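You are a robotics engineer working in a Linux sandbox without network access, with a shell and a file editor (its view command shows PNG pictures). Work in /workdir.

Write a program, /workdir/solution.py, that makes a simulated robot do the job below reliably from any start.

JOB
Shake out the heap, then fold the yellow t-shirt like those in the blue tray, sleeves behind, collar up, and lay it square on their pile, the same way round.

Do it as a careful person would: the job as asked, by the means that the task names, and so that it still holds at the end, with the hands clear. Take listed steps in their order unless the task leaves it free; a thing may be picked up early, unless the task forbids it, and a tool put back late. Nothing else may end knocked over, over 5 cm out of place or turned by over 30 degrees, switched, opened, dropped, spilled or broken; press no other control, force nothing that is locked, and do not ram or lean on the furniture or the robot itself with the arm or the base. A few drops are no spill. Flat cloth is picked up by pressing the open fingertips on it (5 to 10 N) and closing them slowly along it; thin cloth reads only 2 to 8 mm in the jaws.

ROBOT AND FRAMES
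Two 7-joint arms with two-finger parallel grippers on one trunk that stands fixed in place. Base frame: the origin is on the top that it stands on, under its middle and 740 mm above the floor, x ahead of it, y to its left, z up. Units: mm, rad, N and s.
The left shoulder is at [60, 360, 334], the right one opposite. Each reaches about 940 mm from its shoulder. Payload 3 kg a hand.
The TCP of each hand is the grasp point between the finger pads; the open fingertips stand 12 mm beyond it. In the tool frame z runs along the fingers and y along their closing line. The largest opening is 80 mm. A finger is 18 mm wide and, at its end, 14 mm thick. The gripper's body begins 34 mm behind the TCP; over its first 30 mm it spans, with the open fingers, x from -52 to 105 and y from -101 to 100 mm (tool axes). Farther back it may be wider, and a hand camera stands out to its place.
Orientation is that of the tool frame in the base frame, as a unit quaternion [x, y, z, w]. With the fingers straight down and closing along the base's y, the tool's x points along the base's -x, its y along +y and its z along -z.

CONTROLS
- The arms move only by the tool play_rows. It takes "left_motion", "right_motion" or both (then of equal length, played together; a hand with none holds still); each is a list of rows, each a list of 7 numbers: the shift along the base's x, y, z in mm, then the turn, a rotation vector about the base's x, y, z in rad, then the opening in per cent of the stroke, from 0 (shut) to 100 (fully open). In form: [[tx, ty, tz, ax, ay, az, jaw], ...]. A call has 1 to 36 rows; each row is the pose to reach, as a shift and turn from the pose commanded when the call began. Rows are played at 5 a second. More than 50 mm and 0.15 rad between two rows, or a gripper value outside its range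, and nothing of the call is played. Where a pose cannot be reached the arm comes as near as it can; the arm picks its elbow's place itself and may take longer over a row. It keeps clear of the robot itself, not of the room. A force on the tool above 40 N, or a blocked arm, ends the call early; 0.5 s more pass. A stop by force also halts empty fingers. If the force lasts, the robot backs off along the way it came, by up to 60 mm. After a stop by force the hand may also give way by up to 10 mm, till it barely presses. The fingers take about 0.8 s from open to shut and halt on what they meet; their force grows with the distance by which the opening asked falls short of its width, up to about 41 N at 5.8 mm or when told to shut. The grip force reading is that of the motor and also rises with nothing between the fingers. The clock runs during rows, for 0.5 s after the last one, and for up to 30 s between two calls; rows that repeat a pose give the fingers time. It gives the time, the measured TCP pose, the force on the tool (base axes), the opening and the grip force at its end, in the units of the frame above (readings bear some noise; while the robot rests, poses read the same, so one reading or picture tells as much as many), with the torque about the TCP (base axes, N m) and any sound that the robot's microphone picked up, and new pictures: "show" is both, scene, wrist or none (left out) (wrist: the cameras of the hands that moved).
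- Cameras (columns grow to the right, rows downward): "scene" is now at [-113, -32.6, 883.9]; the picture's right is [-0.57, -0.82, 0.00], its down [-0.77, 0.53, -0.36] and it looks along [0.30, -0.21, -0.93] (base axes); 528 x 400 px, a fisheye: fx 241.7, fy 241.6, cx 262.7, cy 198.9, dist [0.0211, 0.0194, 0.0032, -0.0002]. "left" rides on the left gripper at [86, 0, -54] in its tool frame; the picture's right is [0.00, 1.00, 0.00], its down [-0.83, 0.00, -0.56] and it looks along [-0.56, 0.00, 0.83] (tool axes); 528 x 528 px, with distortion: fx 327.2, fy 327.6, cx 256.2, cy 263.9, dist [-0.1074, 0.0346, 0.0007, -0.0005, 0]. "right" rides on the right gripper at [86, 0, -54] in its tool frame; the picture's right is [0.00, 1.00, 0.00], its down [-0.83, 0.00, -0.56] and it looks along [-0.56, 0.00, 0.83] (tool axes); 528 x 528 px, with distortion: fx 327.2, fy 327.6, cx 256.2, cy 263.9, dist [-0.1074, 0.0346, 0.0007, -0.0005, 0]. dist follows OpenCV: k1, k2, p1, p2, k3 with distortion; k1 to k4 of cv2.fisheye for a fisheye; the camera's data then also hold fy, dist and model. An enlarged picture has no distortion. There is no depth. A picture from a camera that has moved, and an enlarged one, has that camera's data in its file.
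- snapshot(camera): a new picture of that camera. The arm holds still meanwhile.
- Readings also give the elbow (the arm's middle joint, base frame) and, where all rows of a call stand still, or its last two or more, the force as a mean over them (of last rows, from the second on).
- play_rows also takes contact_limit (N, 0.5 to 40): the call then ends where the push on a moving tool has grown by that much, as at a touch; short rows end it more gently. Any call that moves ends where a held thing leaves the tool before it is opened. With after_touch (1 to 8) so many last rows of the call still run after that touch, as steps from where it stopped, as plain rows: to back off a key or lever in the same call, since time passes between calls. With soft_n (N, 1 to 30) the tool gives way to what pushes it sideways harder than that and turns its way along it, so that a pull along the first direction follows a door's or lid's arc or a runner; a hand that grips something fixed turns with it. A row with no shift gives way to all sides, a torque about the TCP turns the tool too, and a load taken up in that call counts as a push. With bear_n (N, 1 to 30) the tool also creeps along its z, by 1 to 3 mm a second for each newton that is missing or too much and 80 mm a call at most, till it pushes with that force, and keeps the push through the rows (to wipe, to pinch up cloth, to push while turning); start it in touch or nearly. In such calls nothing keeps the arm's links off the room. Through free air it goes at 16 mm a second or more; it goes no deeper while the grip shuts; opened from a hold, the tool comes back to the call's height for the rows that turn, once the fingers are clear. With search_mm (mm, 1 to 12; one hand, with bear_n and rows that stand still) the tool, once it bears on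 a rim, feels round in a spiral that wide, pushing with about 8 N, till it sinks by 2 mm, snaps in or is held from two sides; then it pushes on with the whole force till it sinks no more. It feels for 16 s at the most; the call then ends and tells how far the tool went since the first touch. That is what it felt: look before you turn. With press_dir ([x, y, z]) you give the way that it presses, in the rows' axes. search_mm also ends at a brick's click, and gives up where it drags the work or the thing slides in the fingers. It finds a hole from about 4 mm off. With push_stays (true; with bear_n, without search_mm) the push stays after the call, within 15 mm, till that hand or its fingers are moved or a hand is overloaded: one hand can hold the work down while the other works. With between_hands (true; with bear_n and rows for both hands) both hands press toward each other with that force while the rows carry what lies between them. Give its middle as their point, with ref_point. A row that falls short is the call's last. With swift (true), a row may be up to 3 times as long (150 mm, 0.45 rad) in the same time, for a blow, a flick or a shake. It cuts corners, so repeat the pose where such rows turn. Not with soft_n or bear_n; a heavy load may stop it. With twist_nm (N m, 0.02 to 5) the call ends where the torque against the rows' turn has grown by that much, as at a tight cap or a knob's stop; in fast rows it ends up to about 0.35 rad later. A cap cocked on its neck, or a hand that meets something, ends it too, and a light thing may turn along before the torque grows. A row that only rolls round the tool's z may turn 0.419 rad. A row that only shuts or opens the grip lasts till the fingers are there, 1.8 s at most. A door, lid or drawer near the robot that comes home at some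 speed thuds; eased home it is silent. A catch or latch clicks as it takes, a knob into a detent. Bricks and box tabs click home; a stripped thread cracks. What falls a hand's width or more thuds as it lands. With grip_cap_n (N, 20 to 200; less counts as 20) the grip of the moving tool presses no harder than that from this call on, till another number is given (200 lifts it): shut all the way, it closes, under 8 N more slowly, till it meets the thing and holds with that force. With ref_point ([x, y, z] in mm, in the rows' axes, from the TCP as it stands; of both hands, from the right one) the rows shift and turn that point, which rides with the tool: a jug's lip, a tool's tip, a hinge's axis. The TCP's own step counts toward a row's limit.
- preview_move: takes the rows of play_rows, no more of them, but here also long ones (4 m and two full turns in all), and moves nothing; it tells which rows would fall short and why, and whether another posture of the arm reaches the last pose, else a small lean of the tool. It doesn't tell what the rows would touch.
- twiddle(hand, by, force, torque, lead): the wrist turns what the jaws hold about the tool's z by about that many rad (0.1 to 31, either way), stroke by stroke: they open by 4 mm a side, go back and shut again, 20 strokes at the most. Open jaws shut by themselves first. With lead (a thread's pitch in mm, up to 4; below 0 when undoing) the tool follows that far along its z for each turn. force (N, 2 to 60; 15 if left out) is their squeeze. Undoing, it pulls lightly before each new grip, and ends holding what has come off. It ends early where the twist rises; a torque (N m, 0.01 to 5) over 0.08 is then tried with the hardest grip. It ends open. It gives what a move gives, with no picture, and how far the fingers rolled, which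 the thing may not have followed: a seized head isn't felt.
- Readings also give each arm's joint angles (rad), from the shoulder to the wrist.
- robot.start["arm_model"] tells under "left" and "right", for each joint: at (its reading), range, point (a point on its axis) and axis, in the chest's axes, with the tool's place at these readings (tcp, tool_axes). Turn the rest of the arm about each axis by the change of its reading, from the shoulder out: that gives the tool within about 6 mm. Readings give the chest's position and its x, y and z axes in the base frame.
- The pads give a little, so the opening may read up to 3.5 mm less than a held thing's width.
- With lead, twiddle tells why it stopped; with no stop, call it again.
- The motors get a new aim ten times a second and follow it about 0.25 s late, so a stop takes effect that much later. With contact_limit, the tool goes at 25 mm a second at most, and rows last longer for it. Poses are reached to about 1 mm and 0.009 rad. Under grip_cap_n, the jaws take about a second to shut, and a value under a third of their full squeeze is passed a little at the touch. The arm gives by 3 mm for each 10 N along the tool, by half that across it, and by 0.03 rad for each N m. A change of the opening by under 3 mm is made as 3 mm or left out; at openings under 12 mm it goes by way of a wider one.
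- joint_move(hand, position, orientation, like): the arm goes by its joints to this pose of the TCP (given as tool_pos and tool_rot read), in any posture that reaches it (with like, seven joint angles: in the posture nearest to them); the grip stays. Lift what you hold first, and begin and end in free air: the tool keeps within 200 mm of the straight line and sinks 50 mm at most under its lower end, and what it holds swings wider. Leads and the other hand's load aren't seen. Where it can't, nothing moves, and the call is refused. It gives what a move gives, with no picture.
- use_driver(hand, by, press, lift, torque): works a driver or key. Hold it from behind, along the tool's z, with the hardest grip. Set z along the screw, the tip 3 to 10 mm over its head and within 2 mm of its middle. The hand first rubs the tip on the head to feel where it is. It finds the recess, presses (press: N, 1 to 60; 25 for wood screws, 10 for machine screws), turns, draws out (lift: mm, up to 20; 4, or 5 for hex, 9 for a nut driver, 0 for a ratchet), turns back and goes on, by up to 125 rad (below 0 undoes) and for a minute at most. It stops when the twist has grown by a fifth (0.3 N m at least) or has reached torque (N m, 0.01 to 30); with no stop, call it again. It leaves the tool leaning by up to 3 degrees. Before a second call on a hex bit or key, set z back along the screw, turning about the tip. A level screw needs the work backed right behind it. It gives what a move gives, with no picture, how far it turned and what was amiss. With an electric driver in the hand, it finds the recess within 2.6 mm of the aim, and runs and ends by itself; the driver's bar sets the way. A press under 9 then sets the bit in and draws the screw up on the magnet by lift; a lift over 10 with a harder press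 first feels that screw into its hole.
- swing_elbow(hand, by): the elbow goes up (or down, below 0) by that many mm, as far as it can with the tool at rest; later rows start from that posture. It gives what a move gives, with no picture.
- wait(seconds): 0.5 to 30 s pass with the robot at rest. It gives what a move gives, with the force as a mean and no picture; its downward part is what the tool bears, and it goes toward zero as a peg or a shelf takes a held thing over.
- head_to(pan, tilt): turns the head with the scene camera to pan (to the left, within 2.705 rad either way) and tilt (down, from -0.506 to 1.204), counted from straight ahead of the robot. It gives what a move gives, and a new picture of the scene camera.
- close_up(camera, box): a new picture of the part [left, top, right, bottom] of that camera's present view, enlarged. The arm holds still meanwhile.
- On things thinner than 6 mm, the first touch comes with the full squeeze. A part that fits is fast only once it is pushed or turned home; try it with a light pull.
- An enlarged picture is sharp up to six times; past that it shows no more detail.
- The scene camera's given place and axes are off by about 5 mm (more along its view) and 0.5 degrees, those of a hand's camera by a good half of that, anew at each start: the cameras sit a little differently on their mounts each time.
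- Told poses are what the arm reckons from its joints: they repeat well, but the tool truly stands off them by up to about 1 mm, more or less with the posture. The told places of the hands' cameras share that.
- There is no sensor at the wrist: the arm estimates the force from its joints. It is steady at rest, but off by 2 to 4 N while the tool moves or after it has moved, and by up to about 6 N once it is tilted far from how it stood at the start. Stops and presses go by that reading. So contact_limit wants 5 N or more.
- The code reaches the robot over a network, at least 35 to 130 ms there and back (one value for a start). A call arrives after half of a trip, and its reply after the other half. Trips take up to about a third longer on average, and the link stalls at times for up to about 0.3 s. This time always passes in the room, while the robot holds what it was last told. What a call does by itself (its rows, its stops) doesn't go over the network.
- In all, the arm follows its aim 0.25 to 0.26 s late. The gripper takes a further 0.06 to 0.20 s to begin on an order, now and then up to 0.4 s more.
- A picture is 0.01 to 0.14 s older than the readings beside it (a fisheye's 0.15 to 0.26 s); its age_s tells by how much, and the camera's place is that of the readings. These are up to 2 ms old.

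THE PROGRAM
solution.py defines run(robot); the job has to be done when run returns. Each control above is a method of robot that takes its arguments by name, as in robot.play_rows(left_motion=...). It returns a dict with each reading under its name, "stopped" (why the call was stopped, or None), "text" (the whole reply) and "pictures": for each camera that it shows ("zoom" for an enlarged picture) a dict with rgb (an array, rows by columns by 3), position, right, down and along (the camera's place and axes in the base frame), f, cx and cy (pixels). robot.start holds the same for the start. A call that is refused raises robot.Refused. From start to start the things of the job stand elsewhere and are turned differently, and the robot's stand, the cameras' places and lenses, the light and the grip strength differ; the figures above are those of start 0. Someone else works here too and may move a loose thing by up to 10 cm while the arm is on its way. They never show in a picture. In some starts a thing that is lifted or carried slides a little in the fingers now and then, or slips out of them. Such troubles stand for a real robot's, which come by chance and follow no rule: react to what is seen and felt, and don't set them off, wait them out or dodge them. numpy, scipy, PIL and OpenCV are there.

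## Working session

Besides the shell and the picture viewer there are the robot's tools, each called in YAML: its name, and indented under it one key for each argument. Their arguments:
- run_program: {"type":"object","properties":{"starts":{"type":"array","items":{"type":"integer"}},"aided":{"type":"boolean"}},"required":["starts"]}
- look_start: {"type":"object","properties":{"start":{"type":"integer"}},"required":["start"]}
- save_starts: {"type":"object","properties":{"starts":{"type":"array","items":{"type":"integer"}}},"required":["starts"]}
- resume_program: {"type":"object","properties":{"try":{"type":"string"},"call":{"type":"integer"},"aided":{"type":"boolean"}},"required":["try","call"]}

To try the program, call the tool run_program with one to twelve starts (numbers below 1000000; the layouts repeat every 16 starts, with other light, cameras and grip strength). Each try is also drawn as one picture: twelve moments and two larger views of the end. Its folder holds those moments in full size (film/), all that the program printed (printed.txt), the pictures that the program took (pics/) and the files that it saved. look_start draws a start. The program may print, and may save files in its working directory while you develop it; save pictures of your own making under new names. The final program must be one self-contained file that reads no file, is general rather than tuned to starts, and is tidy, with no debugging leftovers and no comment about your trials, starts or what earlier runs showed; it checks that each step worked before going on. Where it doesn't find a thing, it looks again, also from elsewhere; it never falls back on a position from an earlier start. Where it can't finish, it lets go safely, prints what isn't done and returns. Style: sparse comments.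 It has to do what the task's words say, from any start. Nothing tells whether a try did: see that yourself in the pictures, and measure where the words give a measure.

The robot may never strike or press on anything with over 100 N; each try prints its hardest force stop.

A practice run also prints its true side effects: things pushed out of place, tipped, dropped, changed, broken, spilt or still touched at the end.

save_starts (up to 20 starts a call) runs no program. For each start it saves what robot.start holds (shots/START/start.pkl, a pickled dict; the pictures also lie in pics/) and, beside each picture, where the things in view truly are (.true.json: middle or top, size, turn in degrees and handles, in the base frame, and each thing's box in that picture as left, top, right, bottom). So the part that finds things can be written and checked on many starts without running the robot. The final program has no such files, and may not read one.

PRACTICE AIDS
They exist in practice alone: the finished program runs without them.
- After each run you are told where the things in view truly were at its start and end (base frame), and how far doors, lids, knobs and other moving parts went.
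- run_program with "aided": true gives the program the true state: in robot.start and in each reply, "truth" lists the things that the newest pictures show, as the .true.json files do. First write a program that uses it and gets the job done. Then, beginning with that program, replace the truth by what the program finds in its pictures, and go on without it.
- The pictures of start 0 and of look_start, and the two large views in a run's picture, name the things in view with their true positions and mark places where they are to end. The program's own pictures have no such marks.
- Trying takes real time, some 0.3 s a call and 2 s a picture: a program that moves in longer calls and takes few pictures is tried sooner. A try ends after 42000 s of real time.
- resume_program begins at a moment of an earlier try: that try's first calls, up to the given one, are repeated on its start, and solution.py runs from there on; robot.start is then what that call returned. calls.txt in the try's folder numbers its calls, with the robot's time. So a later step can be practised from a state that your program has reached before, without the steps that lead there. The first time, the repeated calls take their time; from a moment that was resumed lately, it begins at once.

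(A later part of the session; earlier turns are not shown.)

```bash
cd /workdir; cat src/a_see.py; cat dev/mont.py; ls runs | tail -30
```

```text
"""Shake out the yellow t-shirt, fold it and lay it on the pile in the blue tray."""
import cv2
import numpy as np
from scipy.ndimage import binary_fill_holes, gaussian_filter1d
from scipy.spatial import cKDTree
from scipy.spatial.transform import Rotation

HANDS = ("left", "right")
OTHER = {"left": "right", "right": "left"}
SIDE = {"left": 1.0, "right": -1.0}
SHOULDER = {"left": np.array([60.0, 360.0]), "right": np.array([60.0, -360.0])}
POST = np.array([30.0, 0.0])
UP = np.array([0.0, 0.0, 1.0])

# Half of the flat shirt's outline: across from the middle, and along from the collar's top.
HALF_SHIRT = np.array([(0, -6), (40, -5), (52, 0), (62, -10), (136, -41), (197, -69), (250, -105),
                       (202, -188), (160, -180), (160, -420), (0, -420)], float)
SHIRT_LENGTH = 420.0


class Setback(Exception):
    """A step did not work; the job is taken up again from what is seen."""


def vec(*parts):
    return np.hstack(parts).astype(float)


def unit(v):
    return v / (np.linalg.norm(v, axis=-1, keepdims=True) + 1e-9)


def heading(v):
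    return np.degrees(np.arctan2(v[..., 1], v[..., 0]))


def direction(degrees):
    a = np.radians(degrees)
    return np.stack([np.cos(a), np.sin(a)], -1)


def left_of(v):
    return np.stack([-v[..., 1], v[..., 0]], -1)


def wrap(degrees):
    return (degrees + 180) % 360 - 180


def resample(polygon, step):
    """Evenly spaced points of a closed outline, anticlockwise, with their outward normals."""
    if np.sum(left_of(polygon) * np.roll(polygon, -1, 0)) < 0:
        polygon = polygon[::-1]
    closed = np.vstack([polygon, polygon[:1]])
    run = np.r_[0, np.cumsum(np.linalg.norm(np.diff(closed, axis=0), axis=1))]
    at = np.linspace(0, run[-1], max(8, int(run[-1] / step)), endpoint=False)
    points = np.stack([np.interp(at, run, closed[:, k]) for k in (0, 1)], 1)
    smooth = gaussian_filter1d(points, 5 / step, axis=0, mode="wrap")
    return points, -left_of(unit(np.roll(smooth, -1, 0) - np.roll(smooth, 1, 0)))


class Frame:
    """A place on the table with a collar direction; arrays give many frames at once."""

    def __init__(self, origin, angle):
        self.origin, self.angle = np.asarray(origin, float), angle
        self.along = direction(angle)
        self.across = -left_of(self.along)

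    def world(self, u, v):
        return self.origin + u * self.across + v * self.along

    def local(self, points):
        return np.stack([(points - self.origin) @ self.across, (points - self.origin) @ self.along], -1)


def project(picture, points):
    """Pixels of base-frame points; those that the camera cannot see come out negative."""
    axes = np.array([picture["right"], picture["down"], picture["along"]], float)
    x, y, z = np.moveaxis((points - np.asarray(picture["position"], float)) @ axes.T, -1, 0)
    k = picture.get("dist")
    if picture.get("model") == "fisheye":
        r = np.hypot(x, y) + 1e-9
        t = np.arctan2(r, z)
        scale = t * (1 + t**2 * (k[0] + t**2 * (k[1] + t**2 * (k[2] + t**2 * k[3])))) / r
        u, v, seen = x * scale, y * scale, t < 1.15
    else:
        u, v = x / np.maximum(z, 1.0), y / np.maximum(z, 1.0)
        r2 = np.minimum(u * u + v * v, 3.0)
        seen = (z > 1) & (r2 < 2.2)
        if k is not None and len(k):
            radial = 1 + r2 * (k[0] + r2 * (k[1] + r2 * k[4]))
            u, v = (u * radial + 2 * k[2] * u * v + k[3] * (r2 + 2 * u * u),
                    v * radial + k[2] * (r2 + 2 * v * v) + 2 * k[3] * u * v)
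    pixels = np.stack([u * picture["f"] + picture["cx"], v * picture.get("fy", picture["f"]) + picture["cy"]], -1)
    pixels[~seen] = -1e4
    return pixels


class View:
    """A picture redrawn to scale on a plane, with the colours that matter picked out."""

    def __init__(self, picture, origin, axes, low, high, res):
        self.picture, self.origin, self.axes = picture, np.asarray(origin, float), np.asarray(axes, float)
        self.low, self.res = np.asarray(low, float), res
        grid = np.stack(np.meshgrid(*(np.arange(a, b, res) for a, b in zip(low, high))), -1)
        pixels = project(picture, self.origin + grid @ self.axes).astype(np.float32)
        rows, columns = picture["rgb"].shape[:2]
        self.seen = np.all((pixels >= 0) & (pixels <= [columns - 1, picture.get("last_row", rows - 1)]), -1)
        smooth = cv2.GaussianBlur(np.asarray(picture["rgb"], np.float32), (0, 0), 0.8)
        self.rgb = cv2.remap(smooth, pixels[..., 0], pixels[..., 1], cv2.INTER_LINEAR) + 4
        r, g, b = np.moveaxis(self.rgb, -1, 0)
        self.yellow = self.seen & (b < 0.585 * g) & (r > 0.93 * g) & (r < 1.6 * g) & (g > 22)
        self.blue = self.seen & (b > 1.35 * r) & (g > 1.3 * r)
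        self.red = self.seen & (r > 1.9 * g) & (r > 45)
        self.navy = self.seen & (b > 1.17 * g) & (g < 1.3 * r) & (b > 1.0 * r)

    @classmethod
    def level(cls, picture, centre, half, z=3.0, res=2.0):
        return cls(picture, z * UP, np.eye(3)[:2], np.subtract(centre, half), np.add(centre, half), res)

    @classmethod
    def upright(cls, picture, foot, sideways, half, bottom, top, res=2.0):
        return cls(picture, vec(foot[:2], 0), [vec(sideways, 0), UP], (-half, bottom), (half, top), res)

    def points(self, mask):
        return self.low + self.res * np.argwhere(mask)[:, ::-1]

    def grid(self):
        return self.points(np.ones_like(self.seen)).reshape(*self.seen.shape, 2)

    def blobs(self, mask, least, bridge=6.0):
        """Connected parts of a mask with at least that area, holes filled, largest first."""
        size = 2 * int(round(bridge / self.res / 2)) + 1
        mask = cv2.morphologyEx(mask.astype(np.uint8), cv2.MORPH_OPEN, np.ones((2, 2), np.uint8))
        mask = cv2.morphologyEx(mask, cv2.MORPH_CLOSE, cv2.getStructuringElement(cv2.MORPH_ELLIPSE, (size, size)))
        _, labels, stats, _ = cv2.connectedComponentsWithStats(mask)
        areas = stats[1:, cv2.CC_STAT_AREA] * self.res**2
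        return [Blob(self, binary_fill_holes(labels == k + 1)) for k in np.argsort(-areas) if areas[k] >= least]

    def cloths(self, least=5000, within=True):
        near = cv2.dilate(self.yellow.astype(np.uint8), np.ones((int(50 / self.res),) * 2, np.uint8)) > 0
        return self.blobs((self.yellow | (self.red | self.navy) & near) & within, least)


class Blob:
    def __init__(self, view, mask):
        self.view, self.mask = view, mask
        self.points = view.points(mask)
        self.centre = self.points.mean(0)
        self.area = len(self.points) * view.res**2
        contour = max(cv2.findContours(mask.astype(np.uint8), cv2.RETR_EXTERNAL, cv2.CHAIN_APPROX_NONE)[0], key=len)
        self.outline, self.normals = resample(view.low + view.res * contour[:, 0].astype(float), 3.0)
        rim = cv2.dilate(mask.astype(np.uint8), np.ones((5, 5), np.uint8)) > 0
        self.whole = view.seen[rim].all() and not (rim[[0, -1]].any() or rim[:, [0, -1]].any())
        self.motif = view.points(mask & (view.red | view.navy))
        self.shows_motif = len(self.motif) * view.res**2 > 150

    def holds(self, points):
        column, row = np.moveaxis(np.round((points - self.view.low) / self.view.res).astype(int), -1, 0)
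        rows, columns = self.mask.shape
        return self.mask[row.clip(0, rows - 1), column.clip(0, columns - 1)]

    def box(self, collar=None):
        """Frame and size (across, along) of the tightest rectangle, headed most nearly that way."""
        centre, size, angle = cv2.minAreaRect(self.outline.astype(np.float32))
        if collar is None:
            collar = angle if size[0] > size[1] else angle + 90
        turns = int(round(wrap(collar - angle) / 90))
        return Frame(centre, angle + 90 * turns), np.array(size if turns % 2 else size[::-1])


SHIRT, SHIRT_NORMALS = resample(np.vstack([HALF_SHIRT, HALF_SHIRT[-2:0:-1] * [-1, 1]]), 14.0)
YOKE = SHIRT[:, 1] > -62
SHIRT_MAP = cv2.fillPoly(np.zeros((220, 260), np.uint8), [np.round((SHIRT + [260, 430]) / 2).astype(np.int32)], 1) > 0
SHIRT_DOTS = np.argwhere(SHIRT_MAP[4::8, 4::8])[:, ::-1] * 16.0 + 8 - [260, 430]


def in_shirt(points):
    column, row = np.moveaxis(((points + [260, 430]) / 2).astype(int), -1, 0)
    return SHIRT_MAP[row.clip(0, 219), column.clip(0, 259)]


class ShirtFit:
    """The shirt's outline laid over a blob; the shirt may be flat or lie doubled along one line."""

    def __init__(self, blob):
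        self.blob = blob
        frames, matches = self.align()
        strength = matches @ (1.0 + YOKE)
        rated = []
        for k in np.argsort(-strength):
            if len(rated) < 14 and all(np.linalg.norm(frames[k].origin - frames[j].origin) > 12 for *_, j in rated):
                overlap = self.overlap_of(frames[k])
                rated.append((overlap + 0.15 * matches[k, YOKE].mean(), overlap, k))
        _, self.overlap, best = max(rated)
        self.frame, match = frames[best], matches[best]
        self.outline = self.frame.local(blob.outline)
        self.yoke, self.body = match[YOKE].mean(), match[SHIRT[:, 1] < -205].mean()
        self.match = match  #DEV

    def align(self):
        """Try the collar all round the blob and slide each try onto the edges near it."""
        outline, normals = self.blob.outline, self.blob.normals
        tree = cKDTree(outline)
        seeds = np.arange(0, len(outline), 7)
        chord = outline[(seeds + 42) % len(outline)] - outline[(seeds - 42) % len(outline)]
        origin, angle = outline[seeds].copy(), heading(chord) - 90
        for sigma in (30, 24, 18, 14, 12, 10, 9, 8):
            frames = Frame(origin[:, None], angle[:, None])
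            points = frames.world(SHIRT[:, :1], SHIRT[:, 1:])
            facing = frames.world(SHIRT_NORMALS[:, :1], SHIRT_NORMALS[:, 1:]) - frames.origin
            distance, nearest = tree.query(points)
            normal = normals[nearest]
            match = np.exp(-0.5 * (distance / sigma)**2) * (np.sum(facing * normal, -1) > 0.6)
            weight = match * (1 + YOKE)
            lever = np.sum(left_of(points - frames.origin) * normal, -1) / 200
            rows = np.concatenate([normal, lever[..., None]], -1)
            miss = np.sum((outline[nearest] - points) * normal, -1)
            system = np.einsum("sp,spi,spj->sij", weight, rows, rows) + 0.3 * np.eye(3)
            step = np.linalg.solve(system, np.einsum("sp,spi->si", weight * miss, rows)[..., None])[..., 0]
            origin, angle = origin + step[:, :2], angle + np.degrees(step[:, 2] / 200)
        return [Frame(o, a) for o, a in zip(origin, angle)], match

    def overlap_of(self, frame):
        """Share of area in common with the shirt, doubled along whichever side of the blob suits best."""
        step = int(16 / self.blob.view.res)
        grid = np.zeros_like(self.blob.mask)
        grid[::step, ::step] = True
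        dots = frame.local(self.blob.view.points(grid & self.blob.mask))
        outward = direction(np.arange(0, 360, 5.0))[:, None]
        crease = np.percentile(np.sum(dots * outward, -1), 97.5, axis=1)[:, None] + 5
        crease[0] = 1e4
        mirrored = dots + 2 * (crease - np.sum(dots * outward, -1))[..., None] * outward
        explained = (in_shirt(dots) | in_shirt(mirrored)).mean(1)
        beyond = np.maximum(np.sum(SHIRT_DOTS * outward, -1) - crease, 0)
        doubled = SHIRT_DOTS - 2 * beyond[..., None] * outward
        covered = self.blob.holds(frame.world(doubled[..., :1], doubled[..., 1:])).mean(1)
        collar_kept = beyond[:, SHIRT_DOTS[:, 1] > -45].max(1) < 12
        return np.max(explained * covered * collar_kept)

    def edge_near(self, u, v):
        return self.blob.outline[np.argmin(np.linalg.norm(self.outline - [u, v], axis=1))]


class Table:
    """The free part of the top: inside its edges, clear of the tray and of the robot's own feet."""

    def __init__(self, view, tray):
        self.tray = tray
        towards = tray.across * np.sign(tray.across @ (tray.origin - POST))
        self.edges = [(towards, towards @ tray.origin - 105)]
        grid = view.grid()
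        logs = np.log(cv2.GaussianBlur(view.rgb, (0, 0), 0.8))
        tone = np.dstack([logs[..., 0] - logs[..., 1], logs[..., 2] - logs[..., 1], 0.35 * logs[..., 1]])
        things = cv2.dilate((view.yellow | view.blue | ~view.seen).astype(np.uint8), np.ones((9, 9), np.uint8)) > 0
        sample = ~things & (np.abs(grid[..., 0] - 290) < 140) & (np.abs(grid[..., 1]) < 170)
        wood = ~things & (np.linalg.norm(tone[..., :2] - np.median(tone[sample][:, :2], 0), axis=-1) < 0.1)
        wood &= (grid[..., 0] > 140) & (grid @ towards < self.edges[0][1])
        layers = np.dstack([tone, wood]).astype(np.float32)
        for angle in (tray.angle, tray.angle + 180, heading(towards)):
            self.find_edge(view, layers, angle)

    def find_edge(self, view, layers, angle):
        """Add the nearest long, sharp, straight border of the wood that faces about that way."""
        offsets, run = np.arange(330.0, 850, 4), np.arange(-800.0, 800, 8)
        angles = angle + np.arange(-7, 7.1, 1)
        counts, shares = [], []
        for outward in direction(angles):
            where = (offsets[:, None, None] * outward + run[:, None] * left_of(outward) - view.low) / view.res
            band = cv2.remap(layers, *np.moveaxis(where.astype(np.float32), -1, 0), cv2.INTER_LINEAR)
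            inner, outer = np.roll(band, 2, 0), np.roll(band, -2, 0)
            wood = np.roll(band[..., 3], 4, 0) > 0.9
            sharp = wood & (np.linalg.norm((inner - outer)[..., :3], axis=-1) > 0.05)
            counts.append(sharp.sum(1))
            shares.append(sharp.sum(1) / (wood.sum(1) + 8))
        score = np.array(counts) * (np.array(shares) > 0.55)
        score[:, :4] = score[:, -2:] = 0
        found = np.flatnonzero(score.max(0) >= 22)
        if len(found):
            near = score[:, found[0]:found[0] + 10]
            turn, offset = np.unravel_index(np.argmax(near), near.shape)
            self.edges.append((direction(angles[turn]), offsets[found[0] + offset]))

    def room(self, points):
        """How far points lie inside the free part."""
        gaps = [offset - points @ outward for outward, offset in self.edges]
        gaps += [np.linalg.norm(points - foot, axis=-1) - 105 for foot in SHOULDER.values()]
        gaps += [np.linalg.norm(points - POST, axis=-1) - 65, points[..., 0] - 40]
        return np.min(gaps, 0)

    def from_pile(self, points):
        return np.linalg.norm(np.maximum(np.abs(self.tray.local(points)) - [100, 120], 0), axis=-1)


def find_piles(view):
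    """Yellow cloth with a blue rim round it, the best rimmed first."""
    near_blue = cv2.dilate(view.blue.astype(np.uint8), np.ones((int(44 / view.res),) * 2, np.uint8))
    rim = Blob(view, near_blue > 0) if near_blue.any() else None
    piles = []
    for part in view.blobs(view.blue, 1200, bridge=44):
        centre, size, angle = cv2.minAreaRect(part.points.astype(np.float32))
        inside = np.all(np.abs(Frame(centre, angle + 90).local(view.grid())) < np.array(size) / 2 + 20, -1)
        piles += [(rim.holds(cloth.outline).mean(), cloth) for cloth in view.cloths(12000, inside)[:1]]
    return [cloth for rimmed, cloth in sorted(piles, key=lambda p: -p[0] * p[1].area) if rimmed > 0.25]


def collar_frame(blob):
    """Frame and size of a folded shirt that lies face up: its motif is at the end away from the collar."""
    frame, size = blob.box()
    if blob.shows_motif and frame.local(blob.motif)[:, 1].mean() > 0:
        frame = Frame(frame.origin, frame.angle + 180)
    return frame, size
import sys,cv2,numpy as np,glob,os
# mont.py out cols height files...
out,cols,H=sys.argv[1],int(sys.argv[2]),int(sys.argv[3])
ims=[]
for f in sys.argv[4:]:
    im=cv2.imread(f); s=H/im.shape[0]; im=cv2.resize(im,None,fx=s,fy=s,interpolation=cv2.INTER_AREA if s<1 else cv2.INTER_CUBIC)
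    cv2.putText(im,os.path.basename(f)[:-4],(4,16),0,0.5,(0,255,0),1); ims.append(im)
W=max(i.shape[1] for i in ims); H=max(i.shape[0] for i in ims)
rows=(len(ims)+cols-1)//cols; M=np.zeros((rows*H,cols*W,3),np.uint8)
for k,i in enumerate(ims): M[k//cols*H:k//cols*H+i.shape[0],k%cols*W:k%cols*W+i.shape[1]]=i
cv2.imwrite(out,M)
008_start10
008_start12
008_start13
008_start14
008_start2
008_start3
008_start4
008_start5
008_start7
008_start8
008_start9
009_start1
009_start11
009_start12
009_start3
009_start4
009_start8
010_start1
010_start10
010_start12
010_start13
010_start14
010_start2
010_start3
010_start4
010_start5
010_start7
010_start8
010_start9
011_start12
```

```bash
cd /workdir; ls runs/010_start13 runs/010_start1 runs/011_start12; cd runs/010_start13; python3 ../../dev/mont.py ../../view/m.png 4 330 d33_state.png d34_side.png d37_over.png d38_side.png d41_over.png d42_strip.png d45_over.png d46_parcel.png d47_parcel.png d48_pinch.png d49_lifted.png d50_carried.png d51_placed.png d52_setback.png
```

```text
runs/010_start1:
calls.txt
d01_state.png
d02_tip.png
d03_tip.png
d04_hang.png
d05_caught.png
d06_tip.png
d07_tip.png
d08_hang.png
d09_caught.png
d10_tip.png
d11_tip.png
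d12_hang.png
d13_caught.png
d14_held.png
d15_state.png
d16_shoulders.png
d17_pinch.png
d18_pinch.png
d19_face.png
d20_held.png
d21_state.png
d22_shoulders.png
d23_setback.png
d24_state.png
d25_shoulders.png
d26_setback.png
d27_state.png
d28_shoulders.png
d29_pinch.png
d30_pinch.png
d31_face.png
d32_held.png
d33_state.png
d34_shoulders.png
d35_pinch.png
d36_pinch.png
d37_face.png
d38_held.png
d39_state.png
d40_side.png
d41_pinch.png
d42_pinch.png
d43_over.png
d44_side.png
d45_pinch.png
d46_pinch.png
d47_over.png
d48_strip.png
d49_pinch.png
d50_pinch.png
d51_over.png
d52_parcel.png
d53_parcel.png
d54_pinch.png
d55_lifted.png
d56_carried.png
d57_placed.png
film
film.png
log.txt
pics
printed.txt
solution.py

runs/010_start13:
calls.txt
d01_state.png
d02_tip.png
d03_tip.png
d04_hang.png
d05_caught.png
d06_tip.png
d07_tip.png
d08_hang.png
d09_caught.png
d10_held.png
d11_state.png
d12_shoulders.png
d13_pinch.png
d14_pinch.png
d15_face.png
d16_held.png
d17_state.png
d18_shoulders.png
d19_pinch.png
d20_pinch.png
d21_face.png
d22_held.png
d23_state.png
d24_side.png
d25_pinch.png
d26_pinch.png
d27_setback.png
d28_state.png
d29_side.png
d30_pinch.png
d31_pinch.png
d32_setback.png
d33_state.png
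d34_side.png
d35_pinch.png
d36_pinch.png
d37_over.png
d38_side.png
d39_pinch.png
d40_pinch.png
d41_over.png
d42_strip.png
d43_pinch.png
d44_pinch.png
d45_over.png
d46_parcel.png
d47_parcel.png
d48_pinch.png
d49_lifted.png
d50_carried.png
d51_placed.png
d52_setback.png
film
film.png
log.txt
pics
printed.txt
solution.py

runs/011_start12:
calls.txt
d01_state.png
d02_side.png
d03_pinch.png
d04_pinch.png
d05_setback.png
d06_state.png
d07_side.png
d08_pinch.png
d09_pinch.png
d10_over.png
d11_side.png
d12_pinch.png
d13_pinch.png
d14_setback.png
d15_state.png
d16_shoulders.png
d17_pinch.png
d18_pinch.png
d19_face.png
d20_held.png
d21_state.png
d22_shoulders.png
d23_pinch.png
d24_pinch.png
d25_face.png
d26_held.png
d27_state.png
d28_pinch.png
d29_tip.png
d30_tip.png
d31_hang.png
d32_caught.png
d33_tip.png
d34_tip.png
d35_hang.png
d36_caught.png
d37_held.png
d38_state.png
d39_pinch.png
d40_tip.png
d41_tip.png
d42_hang.png
d43_caught.png
d44_tip.png
d45_tip.png
d46_hang.png
film
film.png
log.txt
pics
printed.txt
solution.py
```

View /workdir/view/m.png

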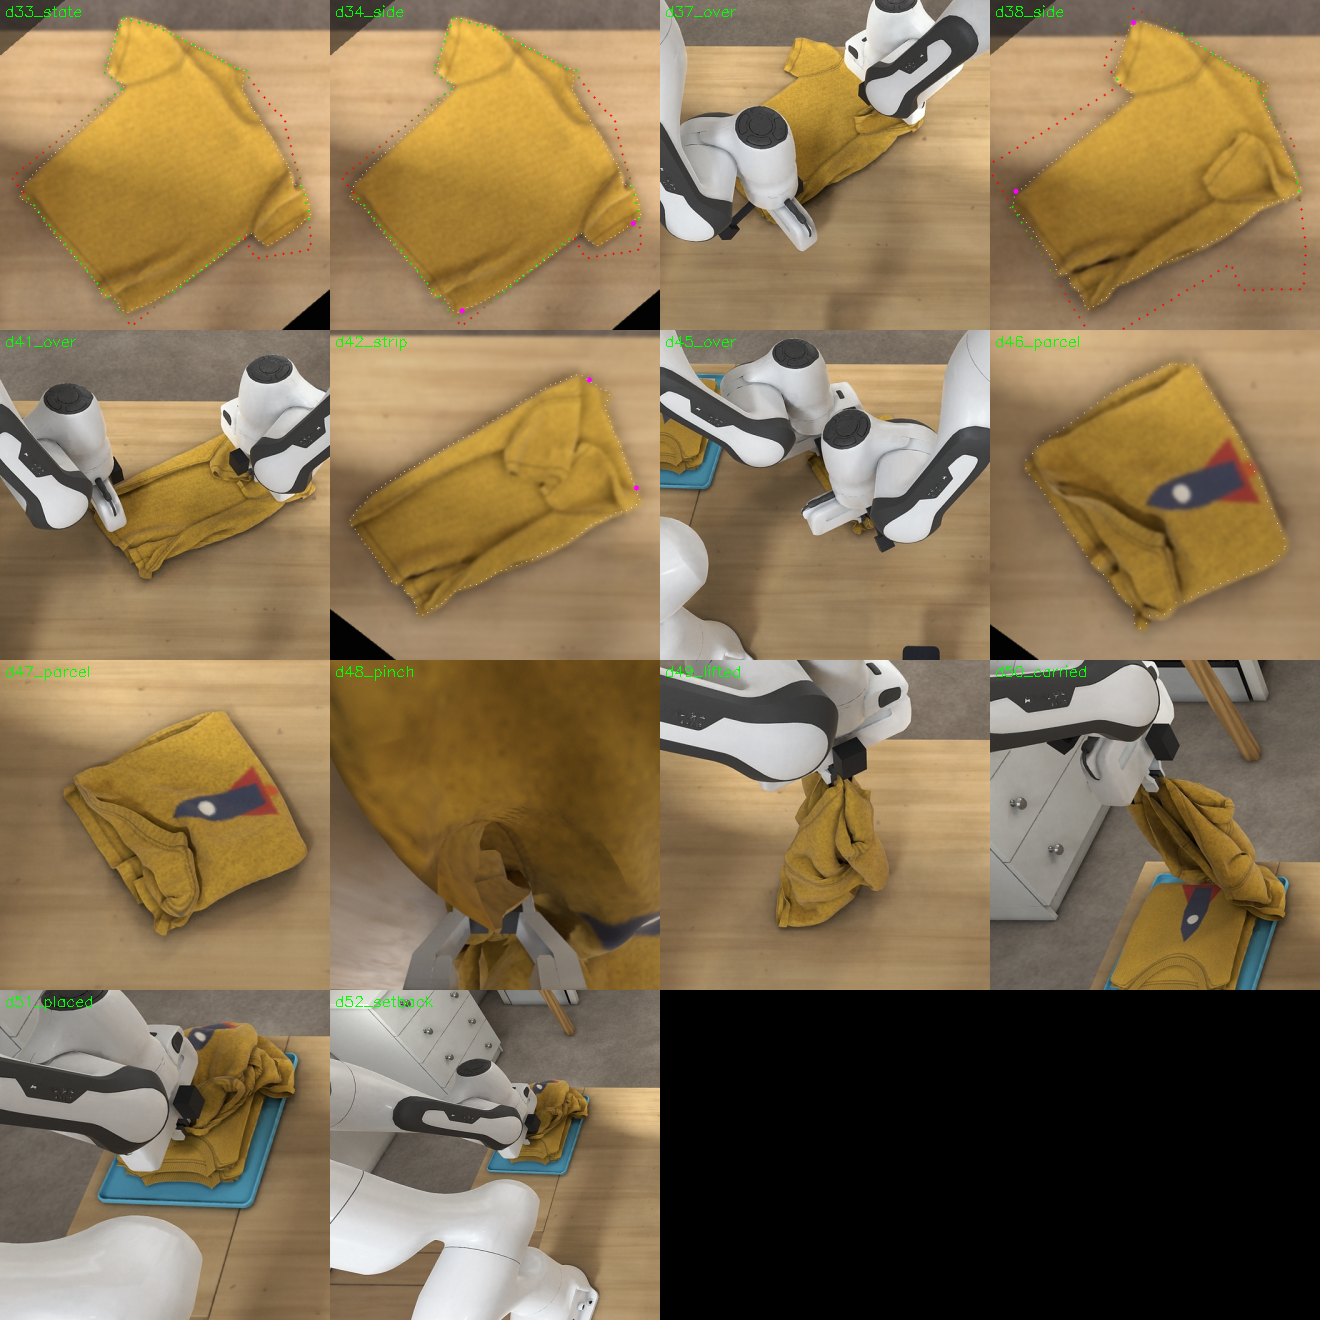

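```bash
cd /workdir/runs/010_start1; python3 ../../dev/mont.py ../../view/m.png 4 330 d15_state.png d21_state.png d33_state.png d39_state.png d43_over.png d44_side.png d47_over.png d48_strip.png d52_parcel.png d53_parcel.png d54_pinch.png d55_lifted.png d56_carried.png d57_placed.png d41_pinch.png d42_pinch.png; grep -A1 -n 'pinch\|strip\|parcel' log.txt | tail -30 | cut -c1-250
```

```text
128:[118 172s] strip [210. 410.]
129:[118 172s] draw 48 strip [[538.0, 128.0, 15.0], [594.0, 77.0, 18.0], [293.0, -44.0, 15.0], [322.0, -79.0, 9.0]] [280.0, -125.0, 2.0] 36.0 0.52
130-[119 175s]   mv 4781 l [234, -32, 22] F[-1, 1, 2] g35.1 q[0.9, 0.4, 0.2, 2.6, -0.4, 0.2, 0.5] e(-195,-164) r [321, -174, 22] F[0, 0, -2] g36.7 q[0.6, 0.3, -0.1, 2.9, -0.4, -0.0, -1.3] e(-161,-87)
--
136:[127 184s] parcel [225. 206.]
137:[127 184s] draw 52 parcel [[540.0, 140.0, 9.0], [618.0, 79.0, 9.0], [541.0, 83.0, 11.0], [553.0, 87.0, 21.0]] [570.0, 75.0, 31.0] 54.0 0.25
138:[128 184s] peek 53 parcel [[540.0, 140.0, 9.0], [618.0, 79.0, 9.0], [541.0, 83.0, 11.0], [553.0, 87.0, 21.0]] [570.0, 75.0, 31.0] 54.0
139-[128 184s] carry cost 30 [591. 118.] [ 502. -487.] 133 127 135
```

View /workdir/view/m.png

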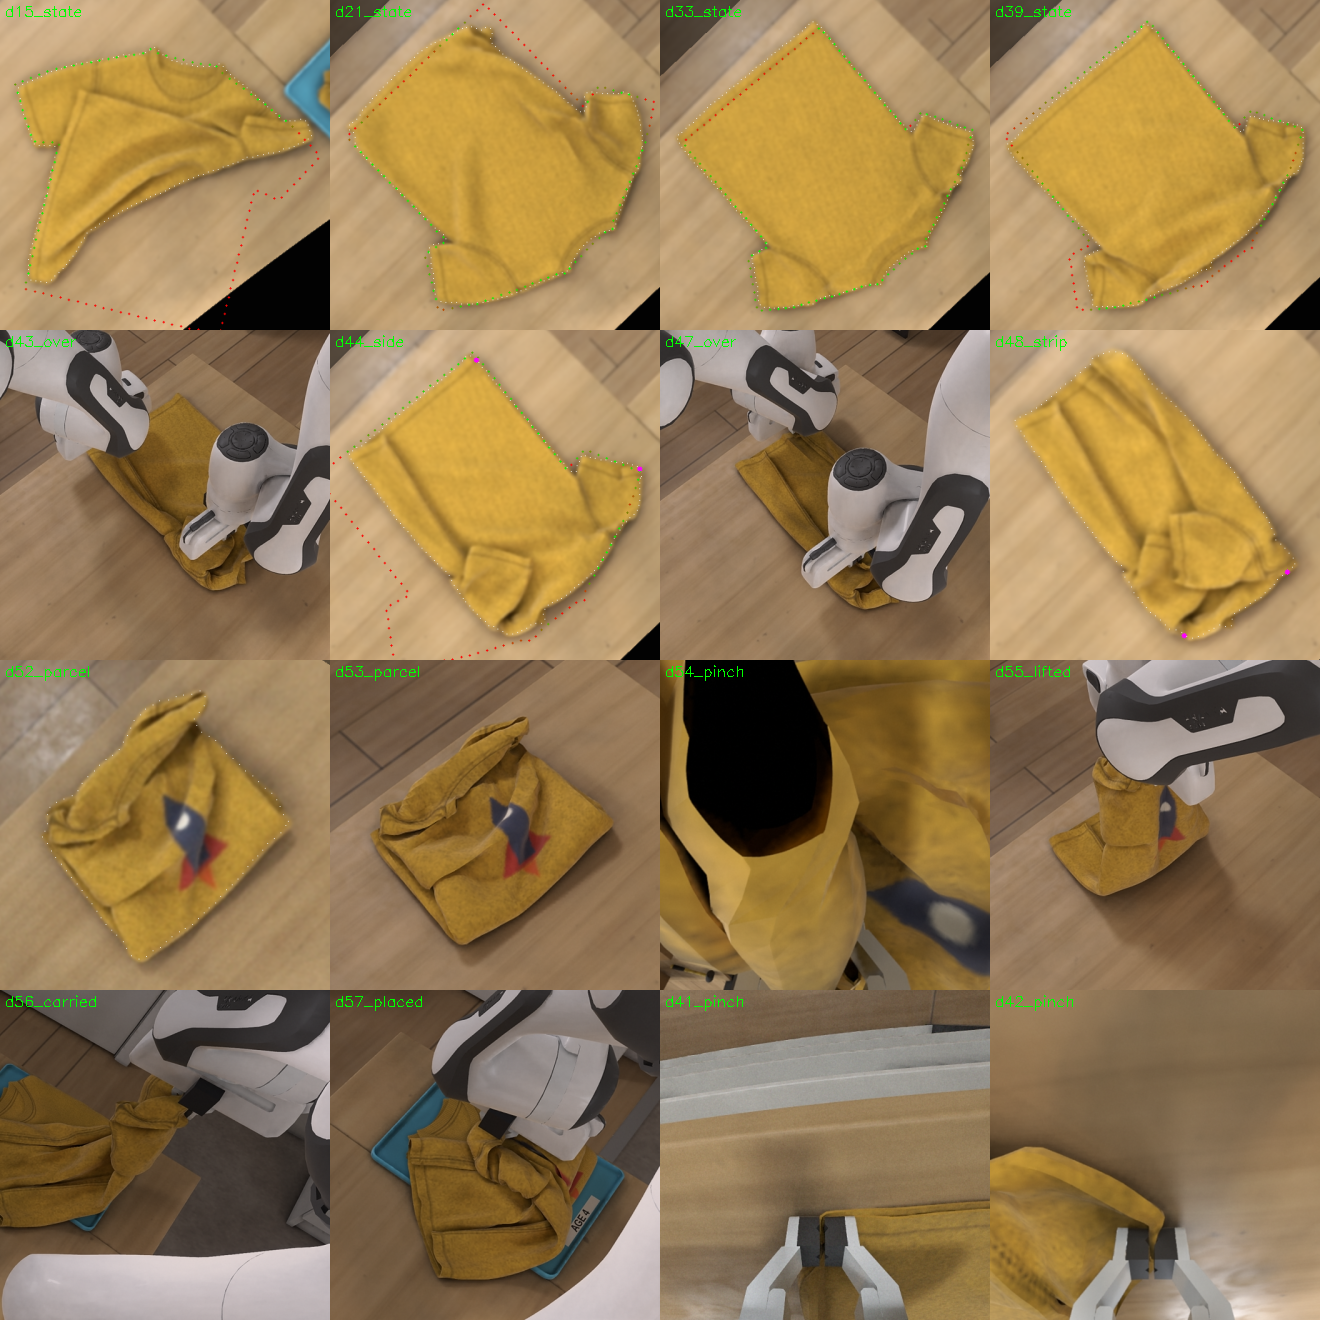

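```bash
cd /workdir/runs/011_start12; sed -n 1,40p log.txt | sed 's/ q\[[^]]*\] e([^)]*)//g' | cut -c1-200; python3 ../../dev/mont.py ../../view/m.png 4 330 d02_side.png d03_pinch.png d04_pinch.png d07_side.png d08_pinch.png d09_pinch.png d10_over.png d11_side.png d12_pinch.png d13_pinch.png d15_state.png d21_state.png; head -60 calls.txt | tail -16 | cut -c1-150
```

```text
[0 0s] start 12 {'w': 24, 'over': -4, 'zrel': 34, 'sweep': 0, 'cross': 'collar', 'cw': 36, 'czrel': 27, 'csweep': 35, 'carry': 'fold', 'kw': 36, 'grip_u': 165, 'lroll': 45, 'vlay': 70} 00:13:48
[1 66s]   mv 774 l [520, 400, 380] F[0, -1, -1] g43.9 r [521, -400, 380] F[0, 0, 1] g44.3
[3 69s]   mv 784 l [520, 400, 380] F[0, -1, -2] g43.9 r [431, -449, 371] F[0, 1, 0] g44.3
[5 70s]   mv 789 l [521, 400, 380] F[0, -1, -2] g43.9 r [482, -535, 306] F[-2, 2, 0] g44.3
[6 70s] pile [ 350. -476.] 45 [185. 224.] top 38.8 rays 17
[6 70s] edges [(-44, 478), (43, 550)]
[7 72s]   mv 797 l [415, 43, 544] F[-1, 0, -1] g43.9 r [519, -400, 381] F[0, 1, 0] g44.3
[8 72s] shirt area 142356 False fit 0.98 yoke 0.89 body 0.85
[8 72s] draw 1 state [[160.0, 98.0, 12.0], [411.0, 268.0, 5.0], [667.0, 120.0, -9.0], [322.0, -210.0, 6.0]] [558.0, -108.0, 2.0] 24.0 0.95
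[8 72s] draw 2 side [[160.0, 98.0, 12.0], [411.0, 268.0, 5.0], [667.0, 120.0, -9.0], [322.0, -210.0, 6.0]] [558.0, -108.0, 2.0] 24.0 0.95
[9 75s]   mv 814 l [178, 96, 19] F[-1, -1, -1] g23.8 r [322, -197, 17] F[0, 0, 1] g24.1
[10 78s]   mv 861 l [186, 103, 16] F[-3, -2, 7] g2.2 r [331, -190, 15] F[-2, 0, 6] g0.0
[12 78s] SETBACK the right hand has no cloth
[13 78s] peek 5 setback [[176.0, 114.0, 2.0], [400.0, 261.0, 2.0], [667.0, 118.0, -10.0], [328.0, -202.0, 1.0]] [557.0, -111.0, 2.0] 22.0
[14 80s]   mv 905 l [187, 105, 15] F[-1, -1, 7] g60.5 r [331, -189, 16] F[-1, -2, 11] g60.1
[15 82s]   mv 938 l [186, 106, 198] F[0, -1, 0] g60.1 r [331, -189, 198] F[0, 0, 0] g60.5
[16 84s]   mv 947 l [520, 399, 381] F[1, 1, -1] g60.1 r [520, -399, 380] F[0, 1, 0] g60.5
[18 87s]   mv 955 l [414, 42, 544] F[-1, 0, 0] g60.1 r [519, -400, 380] F[0, 1, 0] g60.5
[19 87s] shirt area 140164 False fit 0.96 yoke 0.93 body 0.83
[19 87s] draw 6 state [[166.0, 104.0, 7.0], [400.0, 261.0, 2.0], [667.0, 118.0, -10.0], [340.0, -202.0, 1.0]] [557.0, -111.0, 2.0] 22.0 0.94
[19 87s] draw 7 side [[166.0, 104.0, 7.0], [400.0, 261.0, 2.0], [667.0, 118.0, -10.0], [340.0, -202.0, 1.0]] [557.0, -111.0, 2.0] 22.0 0.94
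[20 91s]   mv 987 l [184, 99, 19] F[0, -2, 0] g24.5 r [342, -187, 18] F[0, 1, 1] g24.5
[21 94s]   mv 1035 l [192, 106, 16] F[-2, -2, 5] g2.2 r [350, -178, 15] F[-2, -1, 7] g1.8
[24 96s]   mv 1084 l [236, 146, 33] F[0, -1, 0] g2.2 r [501, -46, 32] F[-1, 0, 1] g1.8
[25 96s] peek 10 over [[224.0, 159.0, 22.0], [400.0, 261.0, 2.0], [667.0, 118.0, -10.0], [491.0, -42.0, 18.0]] [557.0, -111.0, 2.0] 48.0
[26 98s]   mv 1109 l [236, 145, 113] F[2, 0, 0] g33.8 r [501, -47, 115] F[0, 1, -1] g33.8
[27 100s]   mv 1116 l [427, 29, 544] F[-1, 0, 1] g33.8 r [520, -400, 379] F[0, 1, 0] g33.8
[28 100s] fit 0.95 yoke 0.73 body 0.51 [ 1. -2.] 0
[28 100s] draw 11 side [[204.0, 136.0, 8.0], [400.0, 261.0, 2.0], [667.0, 118.0, -10.0], [484.0, -37.0, 21.0]] [557.0, -111.0, 2.0] 33.0 0.76
[29 104s]   mv 1135 l [413, 257, 18] F[1, -2, 0] g24.1 r [652, 119, 18] F[-1, 1, 1] g25.9
[30 107s]   mv 1181 l [404, 249, 16] F[2, 1, 7] g2.2 r [644, 113, 15] F[3, 3, 6] g0.0
[32 107s] SETBACK the right hand has no cloth
[33 107s] peek 14 setback [[201.0, 132.0, 8.0], [394.0, 262.0, 1.0], [668.0, 119.0, -10.0], [484.0, -35.0, 21.0]] [557.0, -109.0, 2.0] 33.0
[34 109s]   mv 1228 l [403, 249, 16] F[1, 1, 6] g60.5 r [644, 110, 16] F[2, 3, 7] g59.4
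[35 112s]   mv 1253 l [402, 249, 198] F[2, -1, -2] g60.5 r [642, 109, 196] F[0, 0, 0] g59.8
[36 114s]   mv 1260 l [520, 399, 380] F[0, -1, -1] g60.5 r [521, -401, 379] F[0, 2, 1] g59.8
[38 117s]   mv 1267 l [436, 63, 544] F[0, 1, 1] g60.5 r [519, -400, 381] F[1, 1, 0] g59.8
[39 117s] shirt area 109224 False fit 0.90 yoke 0.65 body 0.31
[39 117s] draw 15 state [[201.0, 133.0, 8.0], [373.0, 242.0, 2.0], [659.0, 105.0, 1.0], [484.0, -36.0, 21.0]] [557.0, -109.0, 2.0] 33.0 0.73
[39 117s] draw 16 shoulders [[201.0, 133.0, 8.0], [373.0, 242.0, 2.0], [659.0, 105.0, 1.0], [484.0, -36.0, 21.0]] [557.0, -109.0, 2.0] 33.0 0.73
45 62.5 s play_rows
46 64.5 s play_rows
47 64.6 s snapshot
48 66.3 s play_rows
49 67.4 s head_to
50 68.7 s play_rows
51 68.8 s snapshot
52 69.9 s play_rows
53 70.0 s snapshot
54 71.7 s play_rows
55 71.8 s snapshot
56 75.3 s play_rows
57 77.9 s play_rows
58 78.0 s snapshot
59 78.2 s snapshot
60 78.3 s close_up
```

View /workdir/view/m.png

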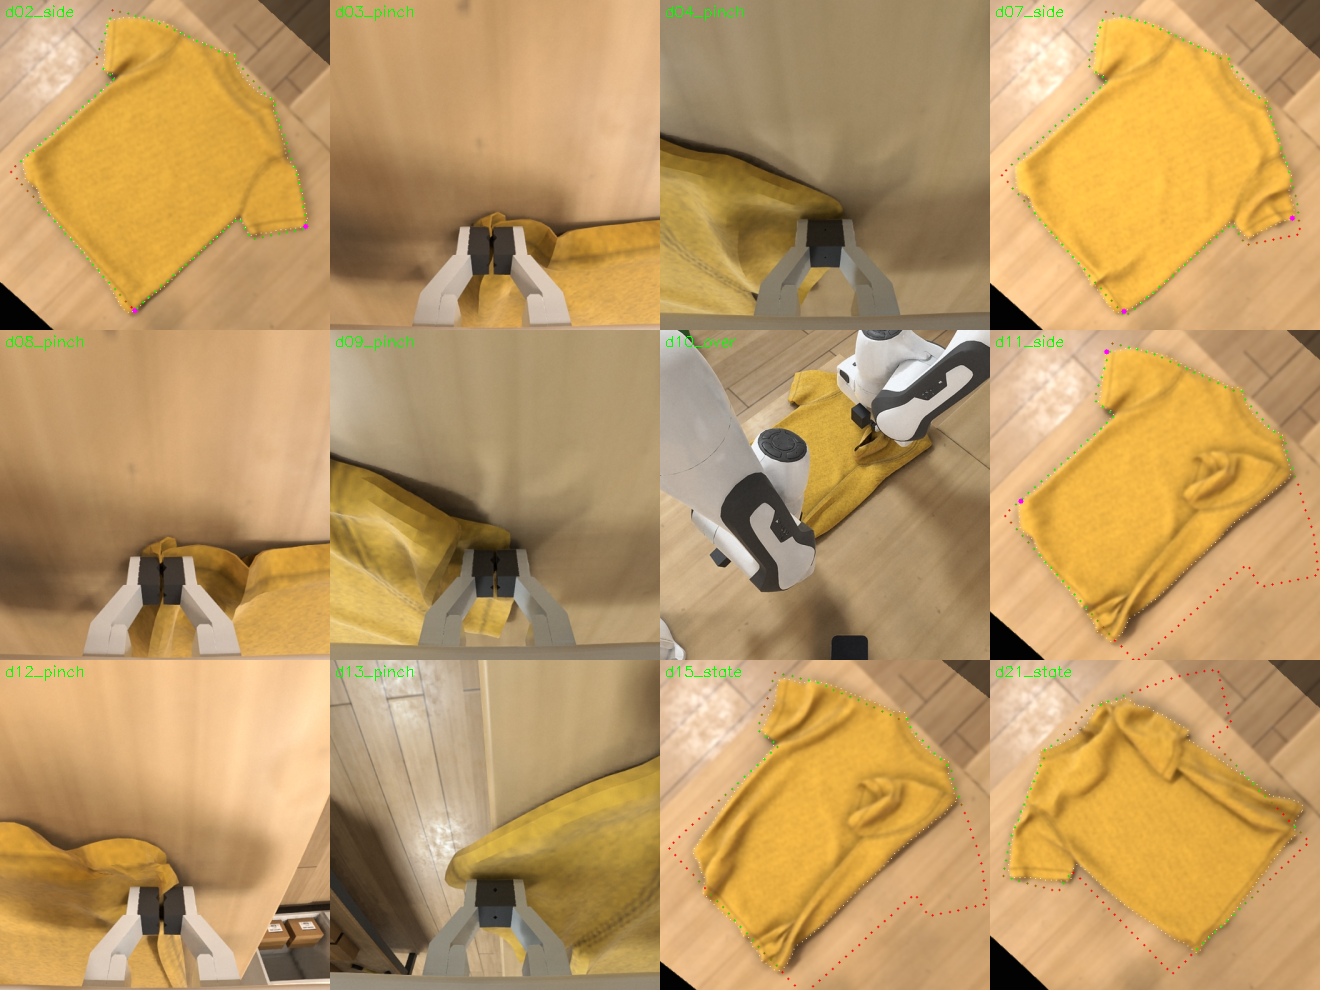

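```bash
cd /workdir/runs; for d in 010_start*; do echo "== $d"; grep -B1 -A1 'TEXT play_rows .*force' $d/log.txt | sed 's/ q\[[^]]*\] e([^)]*)//g' | cut -c1-330; done 2>/dev/null | head -60; echo; for d in 010_start*; do echo "== $d $(grep -o "'w': [0-9]*, 'over': [-0-9]*" $d/log.txt) $(grep -o "shift': 0" $d/log.txt)"; grep ' mv ' $d/log.txt | sed 's/ q\[[^]]*\] e([^)]*)//g' | python3 -c "
import sys,re
out=[]
for l in sys.stdin:
    hs=re.findall(r'([lr]) \[(-?\d+), (-?\d+), (-?\d+)\] F\[(-?\d+), (-?\d+), (-?\d+)\] g([\d.]+)',l)
    if hs and all(int(h[3])<21 and float(h[7])<12 for h in hs): out.append('/'.join('z%s F%s g%s'%(h[3],h[6],h[7]) for h in hs))
print(' | '.join(out))"; done
```

```text
== 010_start1
[57 80s]   mv 2696 l [211, -9, 18] F[0, 0, 1] g30.4 r [415, -221, 18] F[0, -2, -1] g29.2
[58 83s]   TEXT play_rows stopped in row 10 (right hand): the force on the tool passed its limit at 40 N (the readings are from after the stop); the commanded pose is now the measured one 
[58 83s]   mv 2808 l [222, -1, 15] F[-1, 0, 2] g3.1 r [426, -212, 15] F[-1, -2, -1] g4.0
--
[66 92s]   mv 2921 l [219, -7, 18] F[0, 0, 0] g29.9 r [417, -218, 18] F[0, -2, -2] g29.5
[67 95s]   TEXT play_rows stopped in row 10 (right hand): the force on the tool passed its limit at 40 N (the readings are from after the stop); the commanded pose is now the measured one 
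[67 95s]   mv 2995 l [228, 0, 15] F[-1, 0, 2] g2.2 r [428, -209, 15] F[0, -2, 0] g2.2
--
[137 198s] peek 57 placed [[368.0, -382.0, 14.0], [468.0, -364.0, 45.0], [484.0, -504.0, 47.0], [501.0, -492.0, 48.0]] [516.0, -507.0, 74.0] 96.0
[138 199s]   TEXT play_rows stopped in row 2 (right hand): the force on the tool passed its limit at 49 N (the readings are from after the stop); the commanded pose is now the measured one 
[138 199s]   mv 5642 r [508, -483, 65] F[2, -1, 6] g23.9
== 010_start10
== 010_start12
== 010_start13
[63 98s]   mv 3053 l [227, 35, 16] F[-2, -1, 7] g2.1 r [382, -254, 14] F[-2, 2, 3] g2.3
[66 99s]   TEXT play_rows stopped in row 1 (right hand): the force on the tool passed its limit at 40 N (the readings are from after the stop); the commanded pose is now the measured one 
[66 99s]   mv 3090 l [227, 35, 16] F[-1, 0, 3] g2.1 r [382, -254, 15] F[-1, 2, -1] g2.3
--
[75 116s]   mv 3343 l [243, 42, 16] F[0, -2, 7] g2.3 r [397, -248, 14] F[-4, -2, 13] g2.3
[78 117s]   TEXT play_rows stopped in row 1 (right hand): the force on the tool passed its limit at 40 N (the readings are from after the stop); the commanded pose is now the measured one 
[78 117s]   mv 3381 l [243, 42, 16] F[-1, -1, 2] g2.3 r [397, -248, 16] F[-1, 0, 0] g2.3
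--
[122 182s] peek 51 placed [[569.0, 471.0, 51.0], [559.0, 556.0, 47.0], [550.0, 539.0, 59.0], [500.0, 530.0, 47.0]] [491.0, 549.0, 48.0] 104.0
[123 183s]   TEXT play_rows stopped in row 2 (left hand): the force on the tool passed its limit at 40 N (the readings are from after the stop); the commanded pose is now the measured one 
[123 183s]   mv 5053 l [474, 535, 62] F[0, -1, 5] g20.6
== 010_start14
[94 138s]   mv 4961 l [221, 33, 19] F[0, 1, -1] g23.6 r [363, -263, 17] F[-1, 0, 1] g24.1
[95 141s]   TEXT play_rows stopped in row 10 (right hand): the force on the tool passed its limit at 40 N (the readings are from after the stop); the commanded pose is now the measured one 
[95 141s]   mv 5050 l [229, 39, 15] F[-1, 2, 2] g2.0 r [372, -254, 15] F[-1, 0, 2] g1.2
== 010_start2
== 010_start3
== 010_start4
== 010_start5
== 010_start7
== 010_start8
== 010_start9

== 010_start1 'w': 30, 'over': 3 
z15 F7 g2.3/z16 F7 g2.0 | z15 F2 g3.1/z15 F-1 g4.0 | z15 F2 g2.2/z15 F0 g2.2 | z15 F8 g2.3/z15 F3 g3.1 | z15 F7 g2.9/z15 F12 g2.5 | z15 F6 g2.3/z14 F8 g2.3 | z20 F1 g2.3/z19 F-2 g2.3 | z15 F7 g3.1/z15 F2 g2.9 | z19 F1 g2.2/z19 F-1 g2.9 | z18 F8 g7.4/z18 F10 g3.8
== 010_start10 'w': 30, 'over': -4 
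z17 F6 g0.0/z15 F7 g2.2 | z17 F7 g2.3 | z18 F5 g4.1 | z18 F7 g2.2
== 010_start12 'w': 24, 'over': -4 
z17 F8 g2.2/z15 F7 g4.0 | z19 F7 g7.6 | z15 F7 g3.2/z15 F5 g2.9 | z15 F7 g2.9/z15 F2 g1.8 | z16 F6 g3.2/z15 F6 g0.0 | z-6 F2 g3.6/z16 F8 g4.7
== 010_start13 'w': 30, 'over': 3 
z16 F8 g2.9/z15 F6 g4.2 | z15 F7 g3.8/z14 F6 g4.6 | z16 F7 g2.1/z14 F3 g2.3 | z16 F3 g2.1/z15 F-1 g2.3 | z16 F7 g2.3/z14 F13 g2.3 | z16 F2 g2.3/z16 F0 g2.3 | z16 F8 g2.5/z14 F16 g2.7 | z16 F8 g2.3/z16 F6 g1.9 | z20 F1 g2.3/z19 F5 g1.9 | z17 F7 g6.5/z19 F6 g7.8 | z19 F6 g4.2
== 010_start14 'w': 24, 'over': -4 
z14 F7 g2.7/z15 F7 g2.9 | z15 F2 g2.0/z15 F2 g1.2 | z14 F7 g3.4/z15 F6 g3.1
== 010_start2 'w': 30, 'over': -4 shift': 0
z16 F6 g3.0
== 010_start3 'w': 24, 'over': -4 shift': 0
z15 F7 g3.3/z16 F7 g6.6 | z14 F8 g4.5/z18 F7 g3.6
== 010_start4 'w': 36, 'over': 3 shift': 0
z18 F6 g2.2 | z16 F7 g1.9 | z18 F7 g6.7
== 010_start5 'w': 36, 'over': 3 

== 010_start7 'w': 36, 'over': 3 
z17 F6 g2.2 | z14 F6 g3.1/z15 F6 g3.6 | z15 F6 g3.2 | z14 F7 g3.4/z15 F6 g3.4 | z15 F8 g3.5
== 010_start8 'w': 30, 'over': -4 
z17 F8 g2.7 | z18 F6 g2.9 | z15 F7 g3.4/z14 F7 g2.7
== 010_start9 'w': 30, 'over': 3 shift': 0
```

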